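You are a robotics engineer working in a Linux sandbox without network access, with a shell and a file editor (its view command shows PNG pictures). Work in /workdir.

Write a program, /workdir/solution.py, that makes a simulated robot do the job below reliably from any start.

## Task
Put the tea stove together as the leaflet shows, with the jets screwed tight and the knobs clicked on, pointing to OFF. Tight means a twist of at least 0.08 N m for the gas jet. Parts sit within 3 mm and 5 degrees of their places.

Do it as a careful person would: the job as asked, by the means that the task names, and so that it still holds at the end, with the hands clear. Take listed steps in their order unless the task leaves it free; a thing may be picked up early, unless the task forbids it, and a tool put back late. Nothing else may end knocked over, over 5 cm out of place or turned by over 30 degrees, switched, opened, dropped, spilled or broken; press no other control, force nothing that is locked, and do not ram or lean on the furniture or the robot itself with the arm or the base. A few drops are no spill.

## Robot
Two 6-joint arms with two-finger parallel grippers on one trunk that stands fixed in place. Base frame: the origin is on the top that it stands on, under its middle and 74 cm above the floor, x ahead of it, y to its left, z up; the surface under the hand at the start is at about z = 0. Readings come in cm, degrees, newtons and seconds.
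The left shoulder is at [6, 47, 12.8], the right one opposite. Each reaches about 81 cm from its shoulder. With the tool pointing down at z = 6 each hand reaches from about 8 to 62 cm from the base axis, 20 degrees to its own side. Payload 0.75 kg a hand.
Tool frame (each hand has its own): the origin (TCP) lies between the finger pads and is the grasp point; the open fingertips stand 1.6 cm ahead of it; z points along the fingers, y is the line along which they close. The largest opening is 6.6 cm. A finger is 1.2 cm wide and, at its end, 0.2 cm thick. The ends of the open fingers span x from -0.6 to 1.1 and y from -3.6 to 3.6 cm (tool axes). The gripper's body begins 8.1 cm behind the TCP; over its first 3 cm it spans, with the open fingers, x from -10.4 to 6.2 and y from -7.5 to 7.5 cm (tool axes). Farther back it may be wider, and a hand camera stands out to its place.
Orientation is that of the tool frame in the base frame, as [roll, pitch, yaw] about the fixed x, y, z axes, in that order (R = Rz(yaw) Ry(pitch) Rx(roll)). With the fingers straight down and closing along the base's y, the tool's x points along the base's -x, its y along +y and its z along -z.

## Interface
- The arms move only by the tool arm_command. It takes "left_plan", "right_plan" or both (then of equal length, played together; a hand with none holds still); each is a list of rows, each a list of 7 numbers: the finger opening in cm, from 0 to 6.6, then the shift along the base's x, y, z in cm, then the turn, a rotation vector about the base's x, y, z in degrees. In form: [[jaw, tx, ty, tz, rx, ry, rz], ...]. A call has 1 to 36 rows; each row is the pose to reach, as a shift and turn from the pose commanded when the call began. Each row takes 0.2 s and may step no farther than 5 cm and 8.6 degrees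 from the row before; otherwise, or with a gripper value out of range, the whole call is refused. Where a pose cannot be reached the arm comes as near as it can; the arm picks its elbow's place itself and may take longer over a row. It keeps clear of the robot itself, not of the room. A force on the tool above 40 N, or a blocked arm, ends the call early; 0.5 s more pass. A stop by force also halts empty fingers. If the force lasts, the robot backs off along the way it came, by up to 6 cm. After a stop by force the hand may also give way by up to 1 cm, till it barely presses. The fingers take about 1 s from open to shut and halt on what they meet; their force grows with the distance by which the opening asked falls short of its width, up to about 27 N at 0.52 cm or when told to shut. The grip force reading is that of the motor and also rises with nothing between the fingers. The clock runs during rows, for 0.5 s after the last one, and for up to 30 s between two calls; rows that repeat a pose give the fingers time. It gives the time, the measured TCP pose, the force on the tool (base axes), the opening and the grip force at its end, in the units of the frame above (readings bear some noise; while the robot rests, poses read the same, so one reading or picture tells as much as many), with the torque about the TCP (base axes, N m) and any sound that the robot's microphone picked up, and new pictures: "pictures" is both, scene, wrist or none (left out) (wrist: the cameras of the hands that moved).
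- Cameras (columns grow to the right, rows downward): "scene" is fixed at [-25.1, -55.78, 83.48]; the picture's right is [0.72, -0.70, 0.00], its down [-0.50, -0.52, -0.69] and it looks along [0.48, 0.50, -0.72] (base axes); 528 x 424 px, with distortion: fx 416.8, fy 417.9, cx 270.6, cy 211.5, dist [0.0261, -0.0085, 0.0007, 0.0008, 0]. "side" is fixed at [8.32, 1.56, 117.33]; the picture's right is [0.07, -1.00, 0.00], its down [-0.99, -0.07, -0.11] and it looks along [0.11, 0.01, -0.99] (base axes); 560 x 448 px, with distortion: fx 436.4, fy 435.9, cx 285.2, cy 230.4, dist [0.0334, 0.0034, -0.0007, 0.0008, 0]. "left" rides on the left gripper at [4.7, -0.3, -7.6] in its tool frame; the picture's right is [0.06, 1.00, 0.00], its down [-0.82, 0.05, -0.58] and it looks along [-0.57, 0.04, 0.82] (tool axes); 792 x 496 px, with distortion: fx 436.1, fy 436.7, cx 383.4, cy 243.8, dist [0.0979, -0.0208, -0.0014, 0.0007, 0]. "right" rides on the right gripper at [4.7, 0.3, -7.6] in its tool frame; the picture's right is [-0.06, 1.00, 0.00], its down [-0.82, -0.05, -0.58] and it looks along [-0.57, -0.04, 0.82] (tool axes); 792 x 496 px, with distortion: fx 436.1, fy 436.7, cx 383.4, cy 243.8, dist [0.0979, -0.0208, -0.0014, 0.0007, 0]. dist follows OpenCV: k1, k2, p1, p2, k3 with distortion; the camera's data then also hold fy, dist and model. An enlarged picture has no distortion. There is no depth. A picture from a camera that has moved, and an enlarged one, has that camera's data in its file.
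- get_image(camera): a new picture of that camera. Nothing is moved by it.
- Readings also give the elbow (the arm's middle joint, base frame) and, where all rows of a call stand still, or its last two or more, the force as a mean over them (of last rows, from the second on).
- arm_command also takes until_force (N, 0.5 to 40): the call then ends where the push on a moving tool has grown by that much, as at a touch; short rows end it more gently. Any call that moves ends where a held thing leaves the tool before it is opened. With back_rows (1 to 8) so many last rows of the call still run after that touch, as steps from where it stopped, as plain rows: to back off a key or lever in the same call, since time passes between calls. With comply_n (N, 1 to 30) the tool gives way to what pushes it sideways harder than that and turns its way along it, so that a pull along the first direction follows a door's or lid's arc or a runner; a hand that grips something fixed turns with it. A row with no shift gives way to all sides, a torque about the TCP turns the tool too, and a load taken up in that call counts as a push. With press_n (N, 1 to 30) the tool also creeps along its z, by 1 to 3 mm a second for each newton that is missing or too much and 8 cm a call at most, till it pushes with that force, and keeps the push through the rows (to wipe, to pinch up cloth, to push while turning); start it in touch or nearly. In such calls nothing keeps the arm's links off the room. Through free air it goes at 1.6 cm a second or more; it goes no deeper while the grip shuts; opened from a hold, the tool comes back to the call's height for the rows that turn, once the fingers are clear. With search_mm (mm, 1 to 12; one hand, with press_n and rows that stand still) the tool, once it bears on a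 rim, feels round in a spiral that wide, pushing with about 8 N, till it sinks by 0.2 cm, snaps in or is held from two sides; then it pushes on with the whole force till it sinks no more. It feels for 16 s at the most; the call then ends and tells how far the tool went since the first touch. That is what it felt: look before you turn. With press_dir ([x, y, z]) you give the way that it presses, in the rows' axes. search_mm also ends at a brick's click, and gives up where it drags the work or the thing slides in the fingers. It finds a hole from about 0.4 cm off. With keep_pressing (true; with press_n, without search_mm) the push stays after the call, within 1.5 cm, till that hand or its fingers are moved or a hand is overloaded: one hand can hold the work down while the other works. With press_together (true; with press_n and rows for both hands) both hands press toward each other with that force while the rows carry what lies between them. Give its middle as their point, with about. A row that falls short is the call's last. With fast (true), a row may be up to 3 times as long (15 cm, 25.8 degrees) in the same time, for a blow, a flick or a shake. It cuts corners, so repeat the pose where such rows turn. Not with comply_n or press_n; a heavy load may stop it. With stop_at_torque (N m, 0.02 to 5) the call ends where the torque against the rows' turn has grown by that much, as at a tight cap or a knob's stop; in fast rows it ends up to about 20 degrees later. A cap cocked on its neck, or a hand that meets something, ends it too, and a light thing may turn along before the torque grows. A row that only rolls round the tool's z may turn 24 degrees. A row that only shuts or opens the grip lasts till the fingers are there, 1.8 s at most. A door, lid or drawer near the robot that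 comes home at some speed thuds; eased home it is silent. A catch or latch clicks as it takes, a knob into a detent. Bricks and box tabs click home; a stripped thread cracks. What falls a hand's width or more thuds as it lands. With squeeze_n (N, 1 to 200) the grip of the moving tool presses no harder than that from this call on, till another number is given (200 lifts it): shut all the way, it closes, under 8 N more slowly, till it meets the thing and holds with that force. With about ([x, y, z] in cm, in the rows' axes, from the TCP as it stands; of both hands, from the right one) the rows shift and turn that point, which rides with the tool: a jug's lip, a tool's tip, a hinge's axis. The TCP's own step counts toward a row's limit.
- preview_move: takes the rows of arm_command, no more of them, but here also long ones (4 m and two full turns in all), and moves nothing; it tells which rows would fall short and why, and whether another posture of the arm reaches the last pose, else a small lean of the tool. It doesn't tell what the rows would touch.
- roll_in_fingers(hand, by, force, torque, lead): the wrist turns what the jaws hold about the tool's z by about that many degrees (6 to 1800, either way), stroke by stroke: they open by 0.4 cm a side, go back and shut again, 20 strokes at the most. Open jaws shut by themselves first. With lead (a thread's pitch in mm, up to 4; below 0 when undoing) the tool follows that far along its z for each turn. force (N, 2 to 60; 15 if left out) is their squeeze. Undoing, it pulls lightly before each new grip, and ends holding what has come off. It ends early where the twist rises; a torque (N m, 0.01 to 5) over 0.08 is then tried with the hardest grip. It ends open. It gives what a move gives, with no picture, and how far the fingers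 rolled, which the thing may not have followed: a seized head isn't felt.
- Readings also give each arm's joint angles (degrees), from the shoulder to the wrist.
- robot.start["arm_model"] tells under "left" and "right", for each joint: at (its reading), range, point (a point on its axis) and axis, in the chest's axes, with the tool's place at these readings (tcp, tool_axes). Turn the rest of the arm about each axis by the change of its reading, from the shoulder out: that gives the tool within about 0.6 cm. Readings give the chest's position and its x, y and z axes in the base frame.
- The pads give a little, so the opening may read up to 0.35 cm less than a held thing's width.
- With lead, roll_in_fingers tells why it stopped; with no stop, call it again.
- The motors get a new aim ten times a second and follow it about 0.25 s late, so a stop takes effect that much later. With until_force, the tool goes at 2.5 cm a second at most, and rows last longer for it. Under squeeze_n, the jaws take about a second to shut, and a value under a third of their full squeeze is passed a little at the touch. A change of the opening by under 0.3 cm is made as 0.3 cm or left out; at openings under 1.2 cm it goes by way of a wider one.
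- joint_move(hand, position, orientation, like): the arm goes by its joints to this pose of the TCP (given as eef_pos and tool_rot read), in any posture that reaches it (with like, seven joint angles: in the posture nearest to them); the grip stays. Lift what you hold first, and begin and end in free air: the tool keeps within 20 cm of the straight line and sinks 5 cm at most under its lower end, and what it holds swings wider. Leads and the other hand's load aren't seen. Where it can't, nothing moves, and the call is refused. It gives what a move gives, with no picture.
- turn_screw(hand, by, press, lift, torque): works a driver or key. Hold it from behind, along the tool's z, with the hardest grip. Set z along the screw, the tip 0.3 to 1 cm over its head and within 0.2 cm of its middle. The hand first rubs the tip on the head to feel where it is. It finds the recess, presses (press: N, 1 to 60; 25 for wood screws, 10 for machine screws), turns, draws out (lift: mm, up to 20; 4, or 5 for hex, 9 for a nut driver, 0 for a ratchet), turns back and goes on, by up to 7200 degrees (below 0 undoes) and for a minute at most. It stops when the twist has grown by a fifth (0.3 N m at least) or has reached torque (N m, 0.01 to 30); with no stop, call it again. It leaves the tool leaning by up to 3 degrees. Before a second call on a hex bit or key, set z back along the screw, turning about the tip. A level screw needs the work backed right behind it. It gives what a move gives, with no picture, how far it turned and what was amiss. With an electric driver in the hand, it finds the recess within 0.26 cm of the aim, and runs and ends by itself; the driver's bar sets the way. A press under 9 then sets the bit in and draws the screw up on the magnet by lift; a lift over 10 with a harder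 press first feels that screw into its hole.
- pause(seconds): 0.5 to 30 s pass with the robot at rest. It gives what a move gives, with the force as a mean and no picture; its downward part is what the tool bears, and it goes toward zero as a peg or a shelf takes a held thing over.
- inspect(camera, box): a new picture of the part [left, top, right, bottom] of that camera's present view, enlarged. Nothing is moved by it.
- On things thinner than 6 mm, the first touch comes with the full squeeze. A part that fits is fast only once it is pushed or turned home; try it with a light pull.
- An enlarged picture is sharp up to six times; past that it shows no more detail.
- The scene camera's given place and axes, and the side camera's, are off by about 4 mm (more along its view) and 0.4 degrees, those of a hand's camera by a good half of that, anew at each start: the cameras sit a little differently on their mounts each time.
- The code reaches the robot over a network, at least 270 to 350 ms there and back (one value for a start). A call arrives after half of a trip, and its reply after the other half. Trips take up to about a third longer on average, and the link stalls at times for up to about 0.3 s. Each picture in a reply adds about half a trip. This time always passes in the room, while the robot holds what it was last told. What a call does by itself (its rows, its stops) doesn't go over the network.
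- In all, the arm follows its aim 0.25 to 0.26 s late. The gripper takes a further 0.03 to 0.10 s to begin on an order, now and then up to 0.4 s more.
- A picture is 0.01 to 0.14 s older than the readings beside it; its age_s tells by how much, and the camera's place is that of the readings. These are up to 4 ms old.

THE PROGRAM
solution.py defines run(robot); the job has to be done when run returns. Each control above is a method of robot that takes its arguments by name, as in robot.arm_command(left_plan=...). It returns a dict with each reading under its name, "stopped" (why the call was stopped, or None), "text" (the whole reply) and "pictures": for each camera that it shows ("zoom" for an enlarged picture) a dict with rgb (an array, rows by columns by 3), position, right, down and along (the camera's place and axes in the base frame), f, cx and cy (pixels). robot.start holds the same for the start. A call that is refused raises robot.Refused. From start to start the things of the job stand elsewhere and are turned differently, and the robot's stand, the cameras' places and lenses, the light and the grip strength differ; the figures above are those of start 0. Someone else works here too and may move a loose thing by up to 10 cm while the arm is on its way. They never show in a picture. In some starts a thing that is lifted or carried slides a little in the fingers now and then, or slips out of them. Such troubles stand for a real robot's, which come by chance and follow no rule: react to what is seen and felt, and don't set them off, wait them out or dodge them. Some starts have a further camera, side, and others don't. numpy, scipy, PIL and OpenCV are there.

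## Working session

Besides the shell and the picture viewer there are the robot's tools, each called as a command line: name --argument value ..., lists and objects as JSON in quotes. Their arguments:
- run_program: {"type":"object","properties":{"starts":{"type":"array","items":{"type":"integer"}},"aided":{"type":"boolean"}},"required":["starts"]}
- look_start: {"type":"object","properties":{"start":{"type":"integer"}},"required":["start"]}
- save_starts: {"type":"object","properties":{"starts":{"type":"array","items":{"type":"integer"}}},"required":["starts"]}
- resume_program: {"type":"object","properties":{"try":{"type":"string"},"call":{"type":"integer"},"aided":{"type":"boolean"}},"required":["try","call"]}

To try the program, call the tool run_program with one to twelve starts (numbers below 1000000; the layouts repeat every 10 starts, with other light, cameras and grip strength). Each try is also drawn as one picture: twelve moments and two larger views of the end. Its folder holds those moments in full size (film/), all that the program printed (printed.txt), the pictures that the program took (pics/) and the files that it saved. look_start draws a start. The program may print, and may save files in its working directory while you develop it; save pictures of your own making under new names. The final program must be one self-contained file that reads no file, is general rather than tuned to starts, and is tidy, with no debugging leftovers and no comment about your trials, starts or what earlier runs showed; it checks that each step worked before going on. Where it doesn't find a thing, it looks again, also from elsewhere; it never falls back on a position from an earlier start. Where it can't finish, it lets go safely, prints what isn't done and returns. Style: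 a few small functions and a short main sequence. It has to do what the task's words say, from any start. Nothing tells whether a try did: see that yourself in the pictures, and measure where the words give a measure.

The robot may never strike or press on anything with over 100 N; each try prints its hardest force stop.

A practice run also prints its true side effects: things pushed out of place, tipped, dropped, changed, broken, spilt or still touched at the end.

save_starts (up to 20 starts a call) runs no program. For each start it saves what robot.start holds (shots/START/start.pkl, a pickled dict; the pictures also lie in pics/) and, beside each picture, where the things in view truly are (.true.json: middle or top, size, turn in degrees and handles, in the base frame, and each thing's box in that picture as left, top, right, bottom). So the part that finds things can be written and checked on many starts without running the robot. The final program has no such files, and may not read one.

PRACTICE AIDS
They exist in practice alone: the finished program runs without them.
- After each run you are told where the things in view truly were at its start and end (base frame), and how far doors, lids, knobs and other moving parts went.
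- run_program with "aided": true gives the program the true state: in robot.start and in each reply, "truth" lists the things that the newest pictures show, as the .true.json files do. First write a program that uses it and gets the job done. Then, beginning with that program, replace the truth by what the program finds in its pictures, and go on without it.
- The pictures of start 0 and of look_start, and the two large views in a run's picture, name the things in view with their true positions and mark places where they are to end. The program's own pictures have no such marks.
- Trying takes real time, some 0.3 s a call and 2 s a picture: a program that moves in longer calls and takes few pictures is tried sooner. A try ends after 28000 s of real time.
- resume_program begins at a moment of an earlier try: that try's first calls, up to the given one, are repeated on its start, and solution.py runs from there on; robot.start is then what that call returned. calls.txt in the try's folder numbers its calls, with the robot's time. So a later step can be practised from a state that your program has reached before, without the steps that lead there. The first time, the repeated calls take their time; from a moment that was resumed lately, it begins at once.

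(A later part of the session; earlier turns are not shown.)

View /workdir/v/m.png

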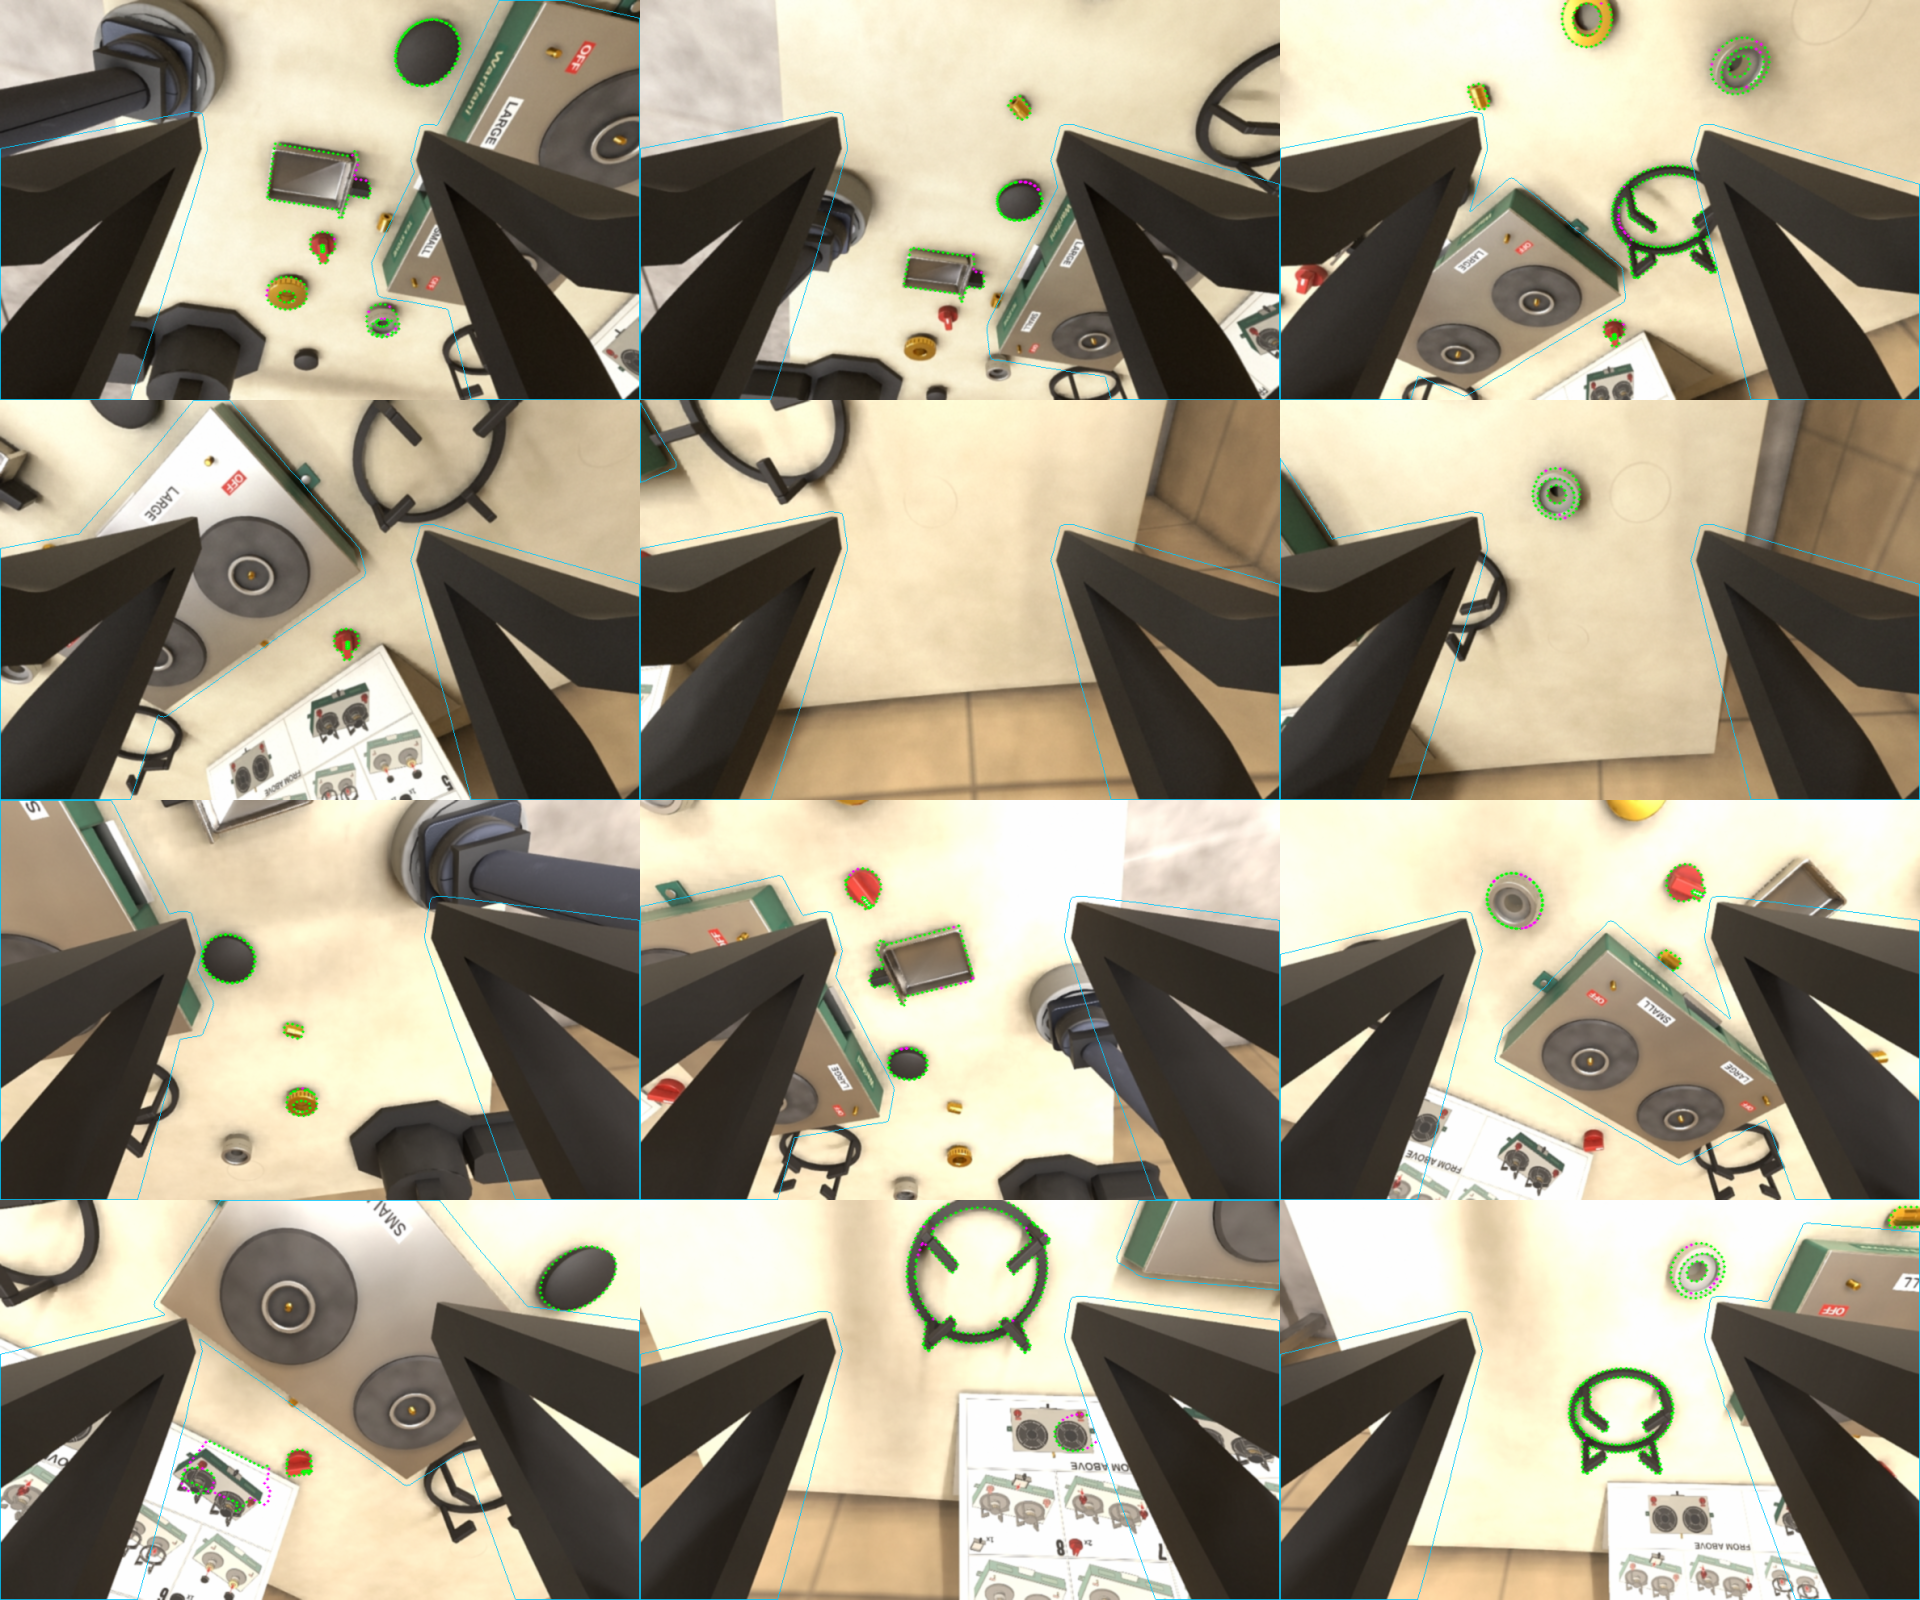

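```bash
cd /workdir; cat build.sh; wc -l src/*.py dev/*.py; cat src/10_geometry.py src/20_shapes.py
```

```text
#!/bin/bash
# usage: build.sh [dev files...]
cd /workdir; cat src/[1-8]*.py > /tmp/lib.py; cp /tmp/lib.py dev/lib.py
if [ $# -eq 0 ]; then cat /tmp/lib.py src/90_main.py > solution.py; else cat /tmp/lib.py "$@" > solution.py; fi
python3 -m py_compile solution.py
    93 src/10_geometry.py
   134 src/20_shapes.py
   271 src/30_vision.py
   188 src/40_arm.py
    25 src/50_calib.py
    15 dev/a1.py
    47 dev/a2.py
    15 dev/a3.py
    26 dev/a4.py
    13 dev/a5.py
    36 dev/ba.py
    41 dev/base0.py
    21 dev/cam0.py
    30 dev/devtools.py
    16 dev/e1.py
    14 dev/e2.py
    23 dev/e3.py
    31 dev/e4.py
    15 dev/e5.py
    49 dev/e6.py
   108 dev/fit0.py
    10 dev/hooks0.py
    25 dev/kin0.py
   711 dev/lib.py
     8 dev/t1.py
     9 dev/t2.py
    37 dev/t3.py
    12 dev/t4.py
    20 dev/t5.py
    12 dev/t6.py
    19 dev/t7.py
    44 dev/t8.py
    19 dev/t9.py
  2137 total
"""Put the tea stove together, step by step as its leaflet shows.

Everything is located by fitting the outlines of simple 3-D shapes to the edges in pictures.
Each arm first learns its true kinematics by looking at the stove. Each part is then picked up,
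measured in the fingers, steered to its seat under the hand camera, and checked there.
Lengths are in cm and angles in degrees; a pose is a 4 x 4 matrix in the base frame.
"""
import copy
import itertools
from dataclasses import dataclass

import cv2
import numpy as np
from numpy.linalg import inv, norm
from scipy.optimize import least_squares
from scipy.spatial.transform import Rotation


class Trouble(Exception):
    """A step did not work."""


# ---------------------------------------------------------------- geometry

def pose(shift=(0, 0, 0), turn=(0, 0, 0)):
    """The pose with this position and rotation vector."""
    result = np.eye(4)
    result[:3, :3] = cv2.Rodrigues(np.radians(np.array(turn, float)))[0]
    result[:3, 3] = shift
    return result


def flat(x, y, z=0.0, yaw=0.0):
    return pose((x, y, z), (0, 0, yaw))


def moved(frame, points):
    return np.asarray(points) @ frame[:3, :3].T + frame[:3, 3]


def turn_of(frame):
    return Rotation.from_matrix(frame[:3, :3]).as_rotvec(degrees=True)


def gap(start, goal):
    """Shift and turn, in base axes, that lead from one pose to another."""
    return np.r_[goal[:3, 3] - start[:3, 3], turn_of(goal @ inv(start))]


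def shifted(frame, step):
    """The pose after a shift and a turn about its own origin, both in base axes."""
    result = pose(turn=step[3:] if len(step) > 3 else (0, 0, 0)) @ frame
    result[:3, 3] = frame[:3, 3] + step[:3]
    return result


def raised(frame, height):
    return pose((0, 0, height)) @ frame


def apart(first, second):
    """The level distance between two poses."""
    return norm(first[:2, 3] - second[:2, 3])


def heading(vector):
    return np.degrees(np.arctan2(vector[1], vector[0]))


def tilt_of(frame):
    return np.degrees(np.arccos(np.clip(frame[2, 2], -1, 1)))


def wrapped(angle, period=360):
    return (angle + period / 2) % period - period / 2


def hand_pose(place, yaw, lean=0.0):
    """Fingers down, with the camera looking towards yaw; lean swings the fingers that way too."""
    return flat(*place, yaw) @ pose(turn=(0, 180 - lean, 0))


def box(xs, ys, zs):
    return np.array(list(itertools.product(xs, ys, zs)), float)


def lathe(*profile, at=(0, 0), sides=48):
    """Points of a solid of revolution, from (radius, height) pairs."""
    a = np.linspace(0, 2 * np.pi, sides, endpoint=False)
    return np.vstack([np.c_[at[0] + r * np.cos(a), at[1] + r * np.sin(a), np.full(sides, z)]
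                      for r, z in profile])


# ---------------------------------------------------------------- shapes
# A shape is a list of convex pieces (points, contrast, solid). Contrast names what the inside
# has more of than the outside. Solid pieces merge into one outline; the others are markings.

CONTRASTS = {"dark": (-.33, -.33, -.33), "light": (.33, .33, .33), "red": (1, -1, 0),
             "brass": (.5, .5, -1), "any": (0, 0, 0)}
TOP, PLATE = 5.0, 5.52  # heights of the stove's top and of its drip plates
BURNERS = {"large": (2.4, 8.5), "small": (2.4, -8.5)}
SPINDLES = {"large": (-7.6, 14), "small": (-7.6, -14)}
FINGERTIP = 1.68


def stove_shape():
    pieces = [(box((-10.04, 10.04), (-17.06, 17.06), (TOP - .22, TOP - .03)), "any", False)]
    for size, side in (("large", 1), ("small", -1)):
        burner, spindle = BURNERS[size], SPINDLES[size]
        pieces += [
            (lathe((6.12, TOP), (6.12, TOP + .2), (5.83, PLATE), at=burner), "dark", False),
            (lathe((2.35, PLATE + .51), at=burner), "light", False),
            (lathe((.29, PLATE), (.29, PLATE + .6), (.17, PLATE + .8), at=burner, sides=16), "brass", False),
            (lathe((.28, TOP), (.28, TOP + 1.1), (.18, TOP + 1.2), at=spindle, sides=16), "brass", False),
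            (box((-5.5, -4.5), (12.8 * side, 15.2 * side), [TOP + .02]), "red", False),
            (box((-8.7, -7.3), (5 * side, 10 * side), [TOP + .02]), "light", False)]
    return pieces


def support_shape():
    ring = lathe((6.25, 0), (6.25, .8), (7, 0), (7, .8)).reshape(4, 48, 3)
    pieces = [np.roll(ring, -k, axis=1)[:, :3].reshape(-1, 3) for k in range(0, 48, 2)]
    for turn in range(0, 360, 90):
        pieces += [moved(flat(0, 0, 0, turn), box(xs, (-.36, .36), (low, 6.58)))
                   for xs, low in (((6.33, 6.97), .1), ((3.33, 6.9), 5.3))]
    return [(points, "dark", True) for points in pieces]


def fingers(opening):
    """The shape of the fingers in the tool's frame."""
    y = opening / 2 - .05
    hull = np.vstack([box((-.15, .9), (y, y + .25), [1.7]), box((-2.7, 2.3), (y + .3, y + 2.7), [-4.5])])
    return [(hull * (1, side, 1), "dark", True) for side in (1, -1)]


def hand_points(opening):
    """Points all over the fingers, and over the rail, camera and housings behind them."""
    finger = np.linspace(*np.split(fingers(opening)[0][0], 2), 6).reshape(-1, 3)
    body = [box((-2, 2), np.linspace(-7.7, 7.7, 9), [-7.1]), box([5.2], (-1, 1), [-7.2]), box([6.3], (-1, 1), [-8.4]),
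            box((-10.4, -8), (-2.3, 0, 2.3), [-9.5]), box([-11.5], (-2.3, 2.3), (-12, -14)),
            box((-4, 4), (-3, 3), (-12, -16, -21))]
    return np.vstack([finger, finger * (1, -1, 1)]), np.vstack(body)


def lowest(shape, frame):
    return min(moved(frame, points)[:, 2].min() for points, _, _ in shape)


STOVE = stove_shape()
STOVE_BODY = [(box((-10.9, 10.1), (-17.1, 17.1), (0, TOP + .3)), "any", True)]


# ---------------------------------------------------------------- parts

@dataclass(eq=False)
class Kind:
    """A kind of part, in a frame with its origin at the foot and z up."""
    name: str
    shape: list
    bulk: list     # upright cylinders (x, y, top, radius) that contain it
    cue: tuple     # to spot it: a map, its ring there, a ring round that, and the height at which it shows
    turns: int     # how often it looks the same in a full turn
    width: float   # between the fingers
    entry: float   # how deep it goes into its seat
    seating: list  # tool poses in which it can be put into its seat
    carrying: list  # further tool poses, for moving it about the table


@dataclass(eq=False)
class Part:
    kind: Kind
    pose: np.ndarray
    quality: float = 1.0


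def grasps(point, depth, leans, yaws=(0,), ahead=.3):
    """Tool poses with a point between the pads, depth behind the fingertips."""
    return [hand_pose(point, yaw, lean) @ pose((-ahead, 0, depth - FINGERTIP + .005 * -abs(lean)))
            for lean in leans for yaw in yaws]


def round_kind(name, shape, radius, top, cue, entry, hold, depth):
    return Kind(name, shape, [(0, 0, top, radius)], cue, 24, 2 * radius, entry,
                grasps((0, 0, hold), depth, (0, 15)), grasps((0, 0, hold), depth, (-20, 30, 42)))


def crown_kind(size, r, depth):
    shape = [(lathe((1.56, 0), (1.68, .12), (1.68, .8)), "brass", True),
             (lathe((r - .08, .8), (r, .88), (r, 1.9), (r - .1, 2)), "brass", True), (lathe((1.24, 2)), "any", False)]
    return round_kind(size + " flame crown", shape, r, 2, ("brass", 1.3, r, r + 1, r + 2, 1.6), .8, 1.35, depth)


def cap_kind(size, r):
    shape = [(lathe((1, 0), (1.14, .6), sides=16), "dark", True), (lathe((r, .6), (r, 1.5), (r - .45, 1.8)), "dark", True)]
    return round_kind(size + " burner cap", shape, r, 1.8, ("dark", 0, r - .2, r + 1, r + 2, 1.1), .6, 1.1, .5)


JET = Kind("gas jet", [(lathe((.73, 0), (.8, .07), (.8, 2), (.37, 2.31), sides=24), "brass", True)],
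           [(0, 0, 2.3, 1), (0, 0, .8, 1)], ("brass", 0, .8, 1.9, 2.7, .8), 24, 1.6, .2,
           grasps((0, 0, 1.55), .7, [0], ahead=.1),
           grasps((0, 0, 1.25), .6, (48, -42)) + grasps((0, 0, 1.1), .95, (90, -90, 70, -110)))
CUP = round_kind("mixer cup", [(lathe((1.64, 0), (1.79, .15), (2.35, 1.3), (2.35, 2.9), (2.27, 3)), "any", True),
                               (lathe((1.86, 2.95)), "any", False), (lathe((.95, 2.13)), "any", False)],
                 2.35, 3, ("edges", .6, 2.4, 3.8, 4.8, 2.3), .5, 2, .9)
CROWNS = {"large": crown_kind("large", 2.92, .8), "small": crown_kind("small", 2.22, .55)}
CAPS = {"large": cap_kind("large", 2.8), "small": cap_kind("small", 2.15)}
SUPPORT = Kind("pan support", support_shape(),
               [(0, 0, .8, 7)] + [(r * x, r * y, 6.6, .6) for r in (3.8, 5.1, 6.4) for x, y in ((1, 0), (0, 1), (-1, 0), (0, -1))],
               ("dark", 6.3, 6.9, 7.7, 8.7, .4), 4, .72, .5,
               grasps((-6.1, 0, 5.9), 1.3, (0, 15)), grasps((-6.1, 0, 5.9), 1.3, (-15, 30)))
KNOB = Kind("gas knob", [(lathe((1.67, 0), (1.67, 1.2)), "red", True), (box((-1.62, 1.62), (-.57, .57), (1.2, 2.58)), "red", True),
                         (box((.41, 1.64), (-.16, .16), [2.61]), "light", False)],
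            [(0, 0, 2.6, 1.7)], ("red", 0, 1.5, 2.6, 3.4, 1.2), 1, 1.18, 1.2,
            grasps((0, 0, 1.9), .62, [0], (0, 180)), grasps((0, 0, 1.9), .5, (-20, 20, 42), (0, 180)))
PAN = Kind("spill pan", [(box((0, 9.05), (-3.29, 3.29), (0, 1.8)), "any", True), (box((-.31, 0), (-4, 4), (0, 2.6)), "any", True),
                         (box((-2.73, -.31), (-.55, .55), (.3, 2.5)), "dark", True)],
           [(x, y, 2.6, 1.9) for x in (1, 4.5, 7.7) for y in (-2.2, 2.2)] + [(-1.5, 0, 2.6, 1.3)],
           ("dark", 0, .7, 2.2, 3, 1.6), 1, 1.1, 9.05,
           grasps((-1.7, 0, 1.5), .8, (15, 25)), grasps((-1.7, 0, 1.5), .8, (0, -15), (0, 180)))
KINDS = [SUPPORT, *CAPS.values(), *CROWNS.values(), KNOB, JET, PAN, CUP]


def lying(x, y, yaw):
    """The pose of a jet that lies on its side, with its tip towards yaw."""
    return flat(x, y, .8, yaw) @ pose((-1.15, 0, 0), (0, 90, 0))
```

```bash
cd /workdir; cat src/30_vision.py
```

```text
# ---------------------------------------------------------------- pictures

class View:
    """A picture with its camera, and a mask of what is hidden behind other things."""

    def __init__(self, picture, camera=None):
        self.rgb = cv2.GaussianBlur(picture["rgb"].astype(np.float32), (0, 0), .8)
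        self.camera = given_camera(picture) if camera is None else camera
        self.focal = np.array([picture["f"], picture.get("fy", picture["f"])])
        self.centre = np.array([picture["cx"], picture["cy"]])
        self.lens = picture.get("dist", np.zeros(5))
        self.hidden = np.zeros(self.rgb.shape[:2], np.uint8)
        self.fields = {}

    def rays(self, points):
        local = moved(inv(self.camera), points)
        return local[..., :2] / np.maximum(local[..., 2:], .5)

    def pixels(self, points):
        x, y = np.moveaxis(self.rays(points), -1, 0)
        k1, k2, p1, p2, _ = self.lens
        r2 = np.minimum(x * x + y * y, 2)
        gain = 1 + r2 * (k1 + k2 * r2)
        bend = np.stack([2 * p1 * x * y + p2 * (r2 + 2 * x * x), p1 * (r2 + 2 * y * y) + 2 * p2 * x * y], -1)
        return (np.stack([x * gain, y * gain], -1) + np.clip(bend, -.02, .02)) * self.focal + self.centre

    def covered(self, pixels, mask):
        """Which pixels lie in the mask or outside the picture."""
        u, v = np.moveaxis(np.rint(pixels).astype(int), -1, 0)
        rows, columns = mask.shape
        outside = (u < 3) | (v < 3) | (u > columns - 4) | (v > rows - 4)
        return outside | (mask[np.clip(v, 0, rows - 1), np.clip(u, 0, columns - 1)] > 0)

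    def outline(self, points, spacing):
        """Evenly spaced points round the outline of a convex piece, and the outline's direction."""
        rays = self.rays(points).astype(np.float32)
        order = cv2.convexHull(rays, returnPoints=False)[:, 0]
        after = np.roll(order, -1)
        lengths = norm(rays[after] - rays[order], axis=1) * self.focal[0] + 1e-9
        ends = np.cumsum(lengths)
        count = int(np.clip(ends[-1] / spacing, 10, 500))
        marks = (np.arange(count) + .5) / count * ends[-1]
        k = np.searchsorted(ends, marks)
        sides = points[after[k]] - points[order[k]]
        return points[after[k]] - sides * ((ends[k] - marks) / lengths[k])[:, None], sides

    def paint(self, mask, points, margin=0):
        rays = self.rays(points).astype(np.float32)
        hull = points[cv2.convexHull(rays, returnPoints=False)[:, 0]]
        dense = np.linspace(hull, np.roll(hull, -1, 0), 1 if len(points) > 30 else 12, False, axis=1)
        polygon = np.rint(np.clip(self.pixels(dense.reshape(-1, 3)), -2e4, 2e4)).astype(np.int32)
        cv2.fillPoly(mask, [polygon], 1)
        if margin:
            cv2.polylines(mask, [polygon], True, 1, 2 * margin)

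    def without(self, things, margin=4):
        """A copy of the view in which these (shape, pose) pairs hide what lies behind them."""
        view = copy.copy(self)
        view.hidden, view.fields = self.hidden.copy(), {}
        for shape, frame in things:
            for points, _, solid in shape:
                if solid and moved(inv(self.camera) @ frame, points)[:, 2].max() > 1:
                    view.paint(view.hidden, moved(frame, points), margin)
        return view

    def edge_points(self, shape, frame, spacing=6):
        """Where a shape's edges should show: points, pixels, outward normals, contrasts, and the share in sight."""
        body = np.zeros_like(self.hidden)
        found = []
        for points, contrast, solid in shape:
            points = moved(frame, points)
            if solid:
                self.paint(body, points)
            rim, sides = self.outline(points, spacing)
            found.append(np.c_[rim, sides, np.tile([*CONTRASTS[contrast], solid], (len(rim), 1))])
        rim, sides, contrasts, solid = np.split(np.vstack(found), [3, 6, 9], axis=1)
        pixels = self.pixels(rim)
        along = self.pixels(rim + 1e-3 * sides) - pixels
        normals = along[:, ::-1] * (1, -1) / (norm(along, axis=1, keepdims=True) + 1e-12)
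        inner = (solid[:, 0] > 0) & ~self.covered(pixels + 2.5 * normals, 1 - body)
        keep = ~inner & ~self.covered(pixels, self.hidden) & (moved(inv(self.camera), rim)[:, 2] > 1)
        return rim[keep], pixels[keep], normals[keep], contrasts[keep], keep.sum() / max(1, (~inner).sum())

    def sample(self, pixels):
        return cv2.remap(self.rgb, pixels.astype(np.float32), None, cv2.INTER_LINEAR,
                         borderMode=cv2.BORDER_REPLICATE)

    def nearest_edges(self, pixels, normals, contrasts, reach):
        """For each edge point, the best fitting edge along its normal, and a weight for it."""
        steps = np.arange(-reach - 1.5, reach + 1.6, .5)
        lines = pixels[:, None] + normals[:, None] * steps[:, None]
        sideways = 1.5 * normals[:, None, ::-1] * (1, -1)
        profile = (self.sample(lines - sideways) + self.sample(lines) + self.sample(lines + sideways)) / 3
        drop = profile[:, :-4] - profile[:, 4:]
        strength = np.where(contrasts.any(axis=1)[:, None], np.einsum("nsc,nc->ns", drop, contrasts),
                            norm(drop, axis=2) / 1.7)
        before, here, after, steps = strength[:, :-2], strength[:, 1:-1], strength[:, 2:], steps[3:-3]
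        score = ((here >= before) & (here > after)) * np.sqrt(np.maximum(here, 0)) * np.exp(-.5 * (steps / reach) ** 2)
        best = np.arange(len(pixels)), score.argmax(axis=1)
        curve = np.minimum((before - 2 * here + after)[best], -1e-6)
        offsets = steps[best[1]] + .25 * np.clip((before - after)[best] / curve, -1, 1)
        return pixels + normals * offsets[:, None], np.clip((here[best] - 2) / 5, 0, 1) * (score[best] > 0)

    def slopes(self, contrast, reach):
        """The directions in which a contrast grows, as near unit vectors at edges, with a border of reach."""
        if (contrast, reach) not in self.fields:
            blur = np.clip(reach / 25, 1.2, 2.5)
            smooth = cv2.GaussianBlur(self.rgb @ np.float32(contrast if any(contrast) else CONTRASTS["light"]), (0, 0), blur)
            field = np.dstack([cv2.Scharr(smooth, -1, 1, 0), cv2.Scharr(smooth, -1, 0, 1)]) / 32
            field[cv2.dilate(self.hidden, np.ones((7, 7))) > 0] = 0
            field /= norm(field, axis=2, keepdims=True) + 3 / blur
            self.fields[contrast, reach] = np.pad(field, ((reach, reach), (reach, reach), (0, 0)))
        return self.fields[contrast, reach]

    def on_level(self, points, height):
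        """Where the rays from the camera through these points meet a level plane."""
        eye = self.camera[:3, 3]
        return eye + (points - eye) * (height - eye[2]) / (points[..., 2:] - eye[2])

    def from_above(self, middle, reach, cell):
        """The square of a level plane round middle, redrawn as a view from far above."""
        steps = np.arange(-reach, reach + cell / 2, cell)
        grid = np.dstack([*np.meshgrid(steps, -steps), np.zeros((len(steps),) * 2)]) + middle
        pixels = self.pixels(grid)
        picture = {"rgb": self.sample(pixels), "f": 1e3 / cell, "cx": reach / cell, "cy": reach / cell}
        view = View(picture, pose(np.add(middle, (0, 0, 1e3)), (180, 0, 0)))
        view.hidden[self.covered(pixels, self.hidden) | ((grid - self.camera[:3, 3]) @ self.camera[:3, 2] < 1)] = 1
        return view, grid


def given_camera(picture):
    axes = np.array([picture["right"], picture["down"], picture["along"]]).T
    return pose(picture["position"], Rotation.from_matrix(axes).as_rotvec(degrees=True))


class Fit:
    """The pose near a guess at which a shape's outline lies on the edges in a view.

    spread says how far it may shift and turn, in the axes of pivot (by default its own);
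    reaches say how far to look for edges, in pixels, round by round.
    share tells how much of the outline is in sight, count how many points that makes, quality
    how much of that lies on edges; weight is the inverse covariance.
    """

    def __init__(self, view, shape, guess, spread, reaches=(12, 8, 5, 3, 2), pivot=None):
        pivot = guess if pivot is None else pivot
        prior = np.diag(1 / np.maximum(spread, 1e-4) ** 2)
        self.pose, self.quality, self.count, self.weight = guess, 0.0, 0, prior
        change = np.zeros(6)

        def placed(values):
            return pivot @ pose(values[:3], values[3:]) @ inv(pivot) @ guess

        def misses(values):
            return ((view.pixels(moved(placed(values), rim)) - edges) * normals).sum(axis=1)

        for reach in reaches:
            rim, pixels, normals, contrasts, self.share = view.edge_points(shape, self.pose)
            if len(rim) < 6:
                self.quality, self.count = 0.0, 0
                return
            rim = moved(inv(self.pose), rim)
            edges, trust = view.nearest_edges(pixels, normals, contrasts, reach)
            miss = misses(change)
            slope = np.array([misses(change + 1e-3 * axis) - miss for axis in np.eye(6)]).T * 1e3
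            for scale in np.maximum(np.array([.7, .4, .3, .2, .2]) * reach, .8):
                weights = trust / (1 + (miss / scale) ** 2) ** 2 / scale ** 2
                self.weight = slope.T @ (slope * weights[:, None]) + prior
                step = -np.linalg.solve(self.weight, slope.T @ (weights * miss) + prior @ change)
                change, miss = change + step, miss + slope @ step
            self.pose, self.count = placed(change), len(miss)
            self.quality = float(np.mean(trust * (abs(miss) < 1.5)))


def slid(view, shape, guess, reach):
    """How well the guess can be laid on the edges by a shift of up to reach pixels, and the pose then."""
    _, pixels, normals, contrasts, _ = view.edge_points(shape, guess, 5 if reach < 30 else 9)
    size = 2 * reach + 1
    score = np.zeros((size, size), np.float32)
    for contrast in np.unique(contrasts, axis=0):
        field = view.slopes(tuple(contrast), reach)
        these = (contrasts == contrast).all(axis=1)
        for (u, v), normal in zip(np.rint(pixels[these]).astype(int), normals[these].astype(np.float32)):
            match = -field[v:v + size, u:u + size] @ normal
            match = np.maximum(match, 0) if contrast.any() else abs(match)
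            score += match * match * match
    if not score.any():
        return 0, guess
    down, right = np.array(np.unravel_index(score.argmax(), score.shape)) - reach
    depth = (guess[:3, 3] - view.camera[:3, 3]) @ view.camera[:3, 2]
    shift = view.camera[:3, :2] @ (np.array([right, down]) / view.focal * depth)
    return score.max() / (len(pixels) + 5), shifted(guess, shift)


def find_stove(view):
    """The best fit of the stove in a view."""
    above, _ = view.from_above((38, 0, TOP + .3), 45, .25)
    fits = []
    for yaw in sorted(range(-24, 25, 4), key=abs):
        guess = slid(above, STOVE, flat(38, 0, 0, yaw), 100)[1]
        fits.append(Fit(view, STOVE, guess, (2, 2, .5, .4, .4, 4), (6, 4, 3, 2, 2)))
        if fits[-1].quality > .7:
            break
    return max(fits, key=lambda fit: fit.quality * min(fit.count, 100))


def cue_maps(above):
    """For a view of the table from above: how red, brassy, dark and rich in edges each spot is."""
    seen = above.hidden == 0
    red, green, blue = np.moveaxis(above.rgb + 10, 2, 0)
    bright = (red + green + blue) / 3
    coarse = np.where(seen, bright, np.percentile(bright[seen], 60))[::4, ::4]
    table = cv2.resize(cv2.medianBlur(np.clip(coarse, 0, 255).astype(np.uint8), 21), bright.shape).astype(np.float32)
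    redness, yellowness = (red - green) / (red + green), (green - blue) / (green + blue)
    maps = {"red": (redness - np.median(redness[seen]) - .1 - np.maximum(yellowness - .25, 0)) / .15,
            "brass": (yellowness - np.median(yellowness[seen]) - .1) / .15,
            "dark": (.65 - bright / table) / .2,
            "edges": (abs(cv2.Laplacian(np.log(bright), -1)) - .005) / .03}
    maps = {name: np.clip(values, 0, 1).astype(np.float32) for name, values in maps.items()}
    maps["dark"] *= 1 - np.maximum(maps["red"], maps["brass"])
    return maps


def ring_mean(values, seen, inner, outer, cell):
    """The mean of a map over the seen part of a ring round each cell, and the share that is seen."""
    n = int(outer / cell) + 1
    radius = np.hypot(*np.mgrid[-n:n + 1, -n:n + 1]) * cell
    kernel = ((radius >= inner) & (radius <= outer)).astype(np.float32)
    share = cv2.filter2D(seen.astype(np.float32), -1, kernel / kernel.sum())
    return cv2.filter2D(values * seen, -1, kernel / kernel.sum()) / np.maximum(share, 1e-3), share


def fit_resting(view, kind, guess, reaches=(8, 5, 3, 2)):
    """Fit a part that rests on a level surface."""
    return Fit(view, kind.shape, guess, (1, 1, .15, .3, .3, 10), reaches, flat(*moved(guess, (0, 0, 1))))


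def fit_spotted(view, kind, x, y):
    """Fit a part on the table, near the place where its cue showed, however it is turned."""
    if kind is JET:
        guesses = [lying(x, y, yaw) for yaw in range(0, 360, 20)] + [flat(x, y)]
    elif kind is PAN:
        guesses = [flat(x, y, 0, yaw) @ flat(1.5, 0) for yaw in range(0, 360, 6)]
    else:
        guesses = [flat(x, y, 0, yaw) for yaw in range(0, 360 // kind.turns, 6 if kind is SUPPORT else 15)]
    reach = int(view.focal[0] / norm(view.camera[:3, 3] - (x, y, 0)) * .8) + 1
    ranked = sorted((slid(view, kind.shape, guess, reach) for guess in guesses), key=lambda pair: -pair[0])
    fits = [fit_resting(view, kind, guess, (5, 3, 2, 2)) for _, guess in ranked[:3]]
    return max(fits, key=lambda fit: fit.quality)


def spot_parts(view, kinds=KINDS):
    """The parts that rest on the table in plain sight."""
    ahead = view.camera[:3, 3] + 20 * view.camera[:3, 2]
    above, grid = view.from_above((*ahead[:2], 1.2), 34, .2)
    if (above.hidden == 0).sum() < 500:
        return []
    maps, found = cue_maps(above), []
    for kind in kinds:
        name, *rings, height = kind.cue
        seen = above.without([(part.kind.shape, part.pose) for part in found], 4).hidden == 0
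        inside, share = ring_mean(maps[name], seen, *rings[:2], .2)
        score = (inside - ring_mean(maps[name], seen, *rings[2:], .2)[0]) * (share > .6)
        peaks = (score >= cv2.dilate(score, np.ones((11, 11)))) & (score > .25)
        for x, y, _ in view.on_level(grid[peaks][np.argsort(-score[peaks])[:3]], height):
            fit = fit_spotted(view, kind, x, y)
            if fit.quality > .6 and fit.share > .7 and abs(lowest(kind.shape, fit.pose)) < .45:
                found.append(Part(kind, fit.pose, fit.quality * fit.share))
    return found
```

```bash
cd /workdir; cat src/40_arm.py src/50_calib.py
```

```text
# ---------------------------------------------------------------- arms

class Arm:
    """One arm. Poses going in and out are true ones: the readings, corrected by calibration."""

    JOINTS = [0, 1, 3, 4, 5, 6]
    ERROR_SPREAD = np.array([4] * 6 + [.25] * 3 + [.3] * 3 + [1] * 3 + [1] * 3)

    def __init__(self, robot, name):
        self.robot, self.name, self.side = robot, name, 1 if name == "left" else -1
        start, model = robot.start, robot.start["arm_model"][name]
        self.home, self.limits, points, axes = (np.array(model[key], float)[self.JOINTS]
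                                                for key in ("at", "range", "point", "axis"))
        self.points, self.axes = points + start["chest position"], axes / norm(axes, axis=1, keepdims=True)
        self.home_tool = pose(np.add(model["tcp"], start["chest position"]),
                              Rotation.from_matrix(np.array(model["tool_axes"]).T).as_rotvec(degrees=True))
        self.shoulder = self.points[1]
        self.errors, self.sightings, self.mount = np.zeros(18), [], np.eye(4)
        self.read(start)
        self.mount = inv(self.chain(self.joints)[0]) @ given_camera(start["pictures"][name])
        self.jaw = self.opening
        self.aim, self.lead = self.joints.copy(), np.zeros(6)

    def chain(self, joints):
        """The tool's pose as the motors reckon it, its Jacobian, and where the joints are."""
        frame, axes, points = np.eye(4), [], []
        for axis, point, angle in zip(self.axes, self.points, joints - self.home):
            axes.append(frame[:3, :3] @ axis)
            points.append(moved(frame, point))
            turn = pose(turn=axis * angle)
            turn[:3, 3] = point - turn[:3, :3] @ point
            frame = frame @ turn
        tool = frame @ self.home_tool
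        return tool, np.c_[np.radians(np.cross(axes, tool[:3, 3] - np.array(points))), axes].T, points

    def solve(self, tool, joints):
        """The joints near the given ones that reach a pose, and by how much they miss it."""
        for _ in range(30):
            reached, jacobian, _ = self.chain(joints)
            miss = gap(reached, tool)
            if norm(miss) < 2e-3:
                break
            step = np.linalg.solve(jacobian.T @ jacobian + 1e-4 * np.eye(6), jacobian.T @ miss)
            joints = joints + step * min(1, 25 / (abs(step).max() + 1e-9))
        return joints, norm(miss)

    def true_poses(self, joints, errors=None):
        """Tool and camera, given the errors of joint zeros, camera mount and base."""
        e = self.errors if errors is None else errors
        tool = pose(e[12:15], e[15:]) @ self.chain(joints + e[:6])[0]
        return tool, tool @ self.mount @ pose(e[6:9], e[9:12])

    def joints_for(self, tool, near):
        joints, miss = self.solve(inv(pose(self.errors[12:15], self.errors[15:])) @ tool, near + self.errors[:6])
        return joints - self.errors[:6], miss

    def read(self, reply):
        turn = Rotation.from_euler("xyz", reply[self.name + "_tool_rot"], degrees=True).as_rotvec(degrees=True)
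        rough = np.array(reply[self.name + "_joint angles"], float)[self.JOINTS]
        joints, miss = self.solve(pose(reply[self.name + "_eef_pos"], turn), rough)
        self.joints = joints if miss < .01 and abs(joints - rough).max() < 1.5 else rough
        self.tool, self.camera = self.true_poses(self.joints)
        self.opening, self.force = reply[self.name + "_width"], np.array(reply[self.name + "_wrist_force"])
        self.reply = reply

    def play(self, joints):
        """How far each joint's aim has to lead the joint before friction lets it turn."""
        reach = 30.6 * np.sin(np.radians(joints[1] + 11)) + 30 * np.sin(np.radians(joints[1] + joints[2]))
        return np.array([.04, .1 + .013 * reach, .42, .2, .18, .03])

    def send(self, aims, rest=0, **options):
        """One call that leads the motors' aims through these joint angles."""
        start = self.chain(self.aim)[0]
        rows = [[float(self.jaw), *map(float, gap(start, self.chain(aim)[0]))] for aim in aims]
        self.read(self.robot.arm_command(**{self.name + "_plan": rows + rows[-1:] * rest}, **options))
        self.aim = aims[-1]
        if self.reply["stopped"]:
            self.aim, self.lead = self.joints.copy(), np.zeros(6)
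        return not self.reply["stopped"]

    def follow(self, tools, **options):
        """Go through these poses, one a row, taking up each joint's play where it turns back."""
        joints, aims = self.joints, []
        bias = self.aim - self.joints - self.lead
        for tool in tools:
            before, (joints, _) = joints, self.joints_for(tool, joints)
            self.lead = np.clip(self.lead + 4 * (joints - before), -self.play(joints), self.play(joints))
            aims.append(joints + bias + self.lead)
        return all(self.send(aims[first:first + 22], **options) for first in range(0, len(aims), 22))

    def line(self, goal, pace=1.5, **options):
        step = gap(self.tool, goal)
        count = int(max(norm(step[:3]) / pace, norm(step[3:]) / 4)) + 1
        return self.follow([shifted(self.tool, step * k / count) for k in range(1, count + 1)], **options)

    def nudge(self, goal, **options):
        """One small step to a pose, which lets a slight error of turn be."""
        step, joints = gap(self.tool, goal), self.joints
        step[3:] -= np.clip(step[3:], -.6, .6)
        lead, aim = self.lead, self.aim
        if not self.follow([shifted(self.tool, step)], **options):
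            return False
        turned, play = self.joints - joints, self.play(joints)
        self.lead = np.clip(np.where(abs(turned) > .1, np.sign(turned), lead + self.aim - aim - turned), -play, play)
        return True

    def settle(self, goal, tolerance=.06):
        for _ in range(9):
            if (abs(gap(self.tool, goal)) * (1, 1, .5, .05, .05, .05)).max() < tolerance:
                break
            self.nudge(goal)

    def grip(self, opening, squeeze=200):
        self.jaw = opening
        self.send([self.aim], rest=2, squeeze_n=squeeze)

    def polar(self, tool):
        """Bearing and distance from the shoulder, height, yaw against the bearing, and lean."""
        out = tool[:2, 3] - self.shoulder[:2]
        yaw = heading(tool[:2, 1]) - 90
        lean = turn_of(inv(hand_pose((0, 0, 0), yaw)) @ tool)
        return np.r_[heading(out), norm(out), tool[2, 3], wrapped(yaw - heading(out)), lean]

    def from_polar(self, values):
        bearing, distance, height, yaw = values[:4]
        place = self.shoulder[:2] + distance * flat(0, 0, 0, bearing)[:2, 0]
        return hand_pose((*place, height), bearing + yaw) @ pose(turn=values[4:])

    def swing(self, goal, **options):
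        """Go round the shoulder to a pose, easing in and out."""
        start, end = self.polar(self.tool), self.polar(goal)
        change = end - start
        length = norm([np.radians(change[0]) * max(start[1], end[1]), change[1], change[2]])
        turn = max(abs(change[0] + change[3]), abs(change[3])) + norm(change[4:])
        count = int(max(length / 2.4, turn / 4.8)) + 2
        ease = np.cumsum(np.minimum(1, np.minimum(np.arange(count) + 1, count - np.arange(count)) / 3))
        return self.follow([self.from_polar(start + change * share) for share in ease / ease[-1]], **options)

    def reaches(self, tool):
        """The joints for a pose, or None if it is out of reach or near a joint's limit."""
        bearing, distance, _, yaw = self.polar(tool)[:4]
        wrist = moved(tool, (0, 0, -20)) - self.shoulder
        if norm(wrist) > 59.8 or norm(wrist[:2]) < 13:
            return None
        guess = np.array([-self.side * bearing, distance - 35, 135 - 1.2 * distance, 0, 80, self.side * yaw])
        joints, miss = self.joints_for(tool, guess)
        inside = (joints > self.limits[:, 0] + 6).all() and (joints < self.limits[:, 1] - 6).all()
        return joints if miss < .01 and inside and joints[4] > 12 else None

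    def park(self):
        self.swing(shifted(self.tool, np.r_[0, 0, max(0, 24 - self.tool[2, 3])]))
        self.swing(hand_pose(self.shoulder + (21, 0, 17), 0))

    def viewpoint(self, target, yaw, lean, distance):
        """A pose that has the target in the camera's clear view, drawn in until it is reachable."""
        out = np.r_[target[:2] - self.shoulder[:2], 0]
        tool = hand_pose((0, 0, 0), heading(out) + yaw, lean)
        tool[:3, 3] = target - moved(tool, moved(self.mount, np.array([0, -.27, 1]) * distance))
        for _ in range(20):
            if self.reaches(tool) is not None:
                return tool
            back = tool[:2, 3] - self.shoulder[:2]
            tool = shifted(tool, np.r_[back / norm(back) * (1.5 if norm(back) < 30 else -1.5), 0])
        return None

    def look(self, rest=1):
        self.send([self.aim], rest=rest, pictures="wrist")
        return View(self.reply["pictures"][self.name], self.camera).without([(fingers(self.opening), self.tool)], 5)

    def learn(self, stove, fit):
        """Refit the arm's errors, given one more fit of the stove made about the tool's pose."""
        camera = stove @ inv(fit.pose) @ self.camera
        spread = 4 * inv(fit.weight) + np.diag([.04] * 3 + [.08] * 3) ** 2
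        self.sightings.append((self.joints, camera, np.linalg.cholesky(inv(spread)).T))

        def misses(errors):
            rows = [errors / self.ERROR_SPREAD]
            for joints, seen, whiten in self.sightings:
                tool, expected = self.true_poses(joints, errors)
                off = inv(tool) @ seen @ inv(expected) @ tool
                rows.append(whiten @ np.r_[off[:3, 3], turn_of(off)])
            return np.concatenate(rows)

        self.errors = least_squares(misses, self.errors, loss="soft_l1", f_scale=2, x_scale=self.ERROR_SPREAD,
                                    diff_step=None, ftol=1e-4).x
        self.read(self.reply)


def sight_stove(arm, view, stove, doubt):
    """Fit the stove in a hand's view; doubt is how many degrees the hand may be off."""
    spread = np.array([.3] * 3 + [1] * 3) * doubt
    if doubt < 1:
        return Fit(view, STOVE, stove, spread, (8, 5, 3, 2), arm.tool)
    fits = []
    for turn in (0, 3, -3, 6, -6):
        guess = slid(view, STOVE, shifted(stove, np.r_[0, 0, 0, 0, 0, turn]), 70)[1]
        fits.append(Fit(view, STOVE, guess, spread, (20, 14, 9, 6, 4, 3, 2), arm.tool))
        if fits[-1].quality > .8:
            break
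    return max(fits, key=lambda fit: fit.quality)


def calibrate(arm, stove):
    """Learn the arm's errors from views of the stove in many postures."""
    for side, yaw, lean, distance in ((3, 0, 0, 33), (3, 70, 0, 28), (3, 0, 35, 42), (7, -70, 0, 28), (7, -50, 25, 24),
                                      (7, 0, -15, 25), (7, 50, 25, 24), (9, 0, 0, 18)):
        goal = arm.viewpoint(moved(stove, (0, side * arm.side, TOP)), yaw, lean, distance)
        if goal is not None and arm.swing(goal):
            fit = sight_stove(arm, arm.look(), stove, 5 if len(arm.sightings) < 3 else 1.5)
            if fit.quality > .65 and fit.count > 100:
                arm.learn(stove, fit)
    if len(arm.sightings) < 5:
        raise Trouble(f"the {arm.name} hand cannot see the stove well enough")
```

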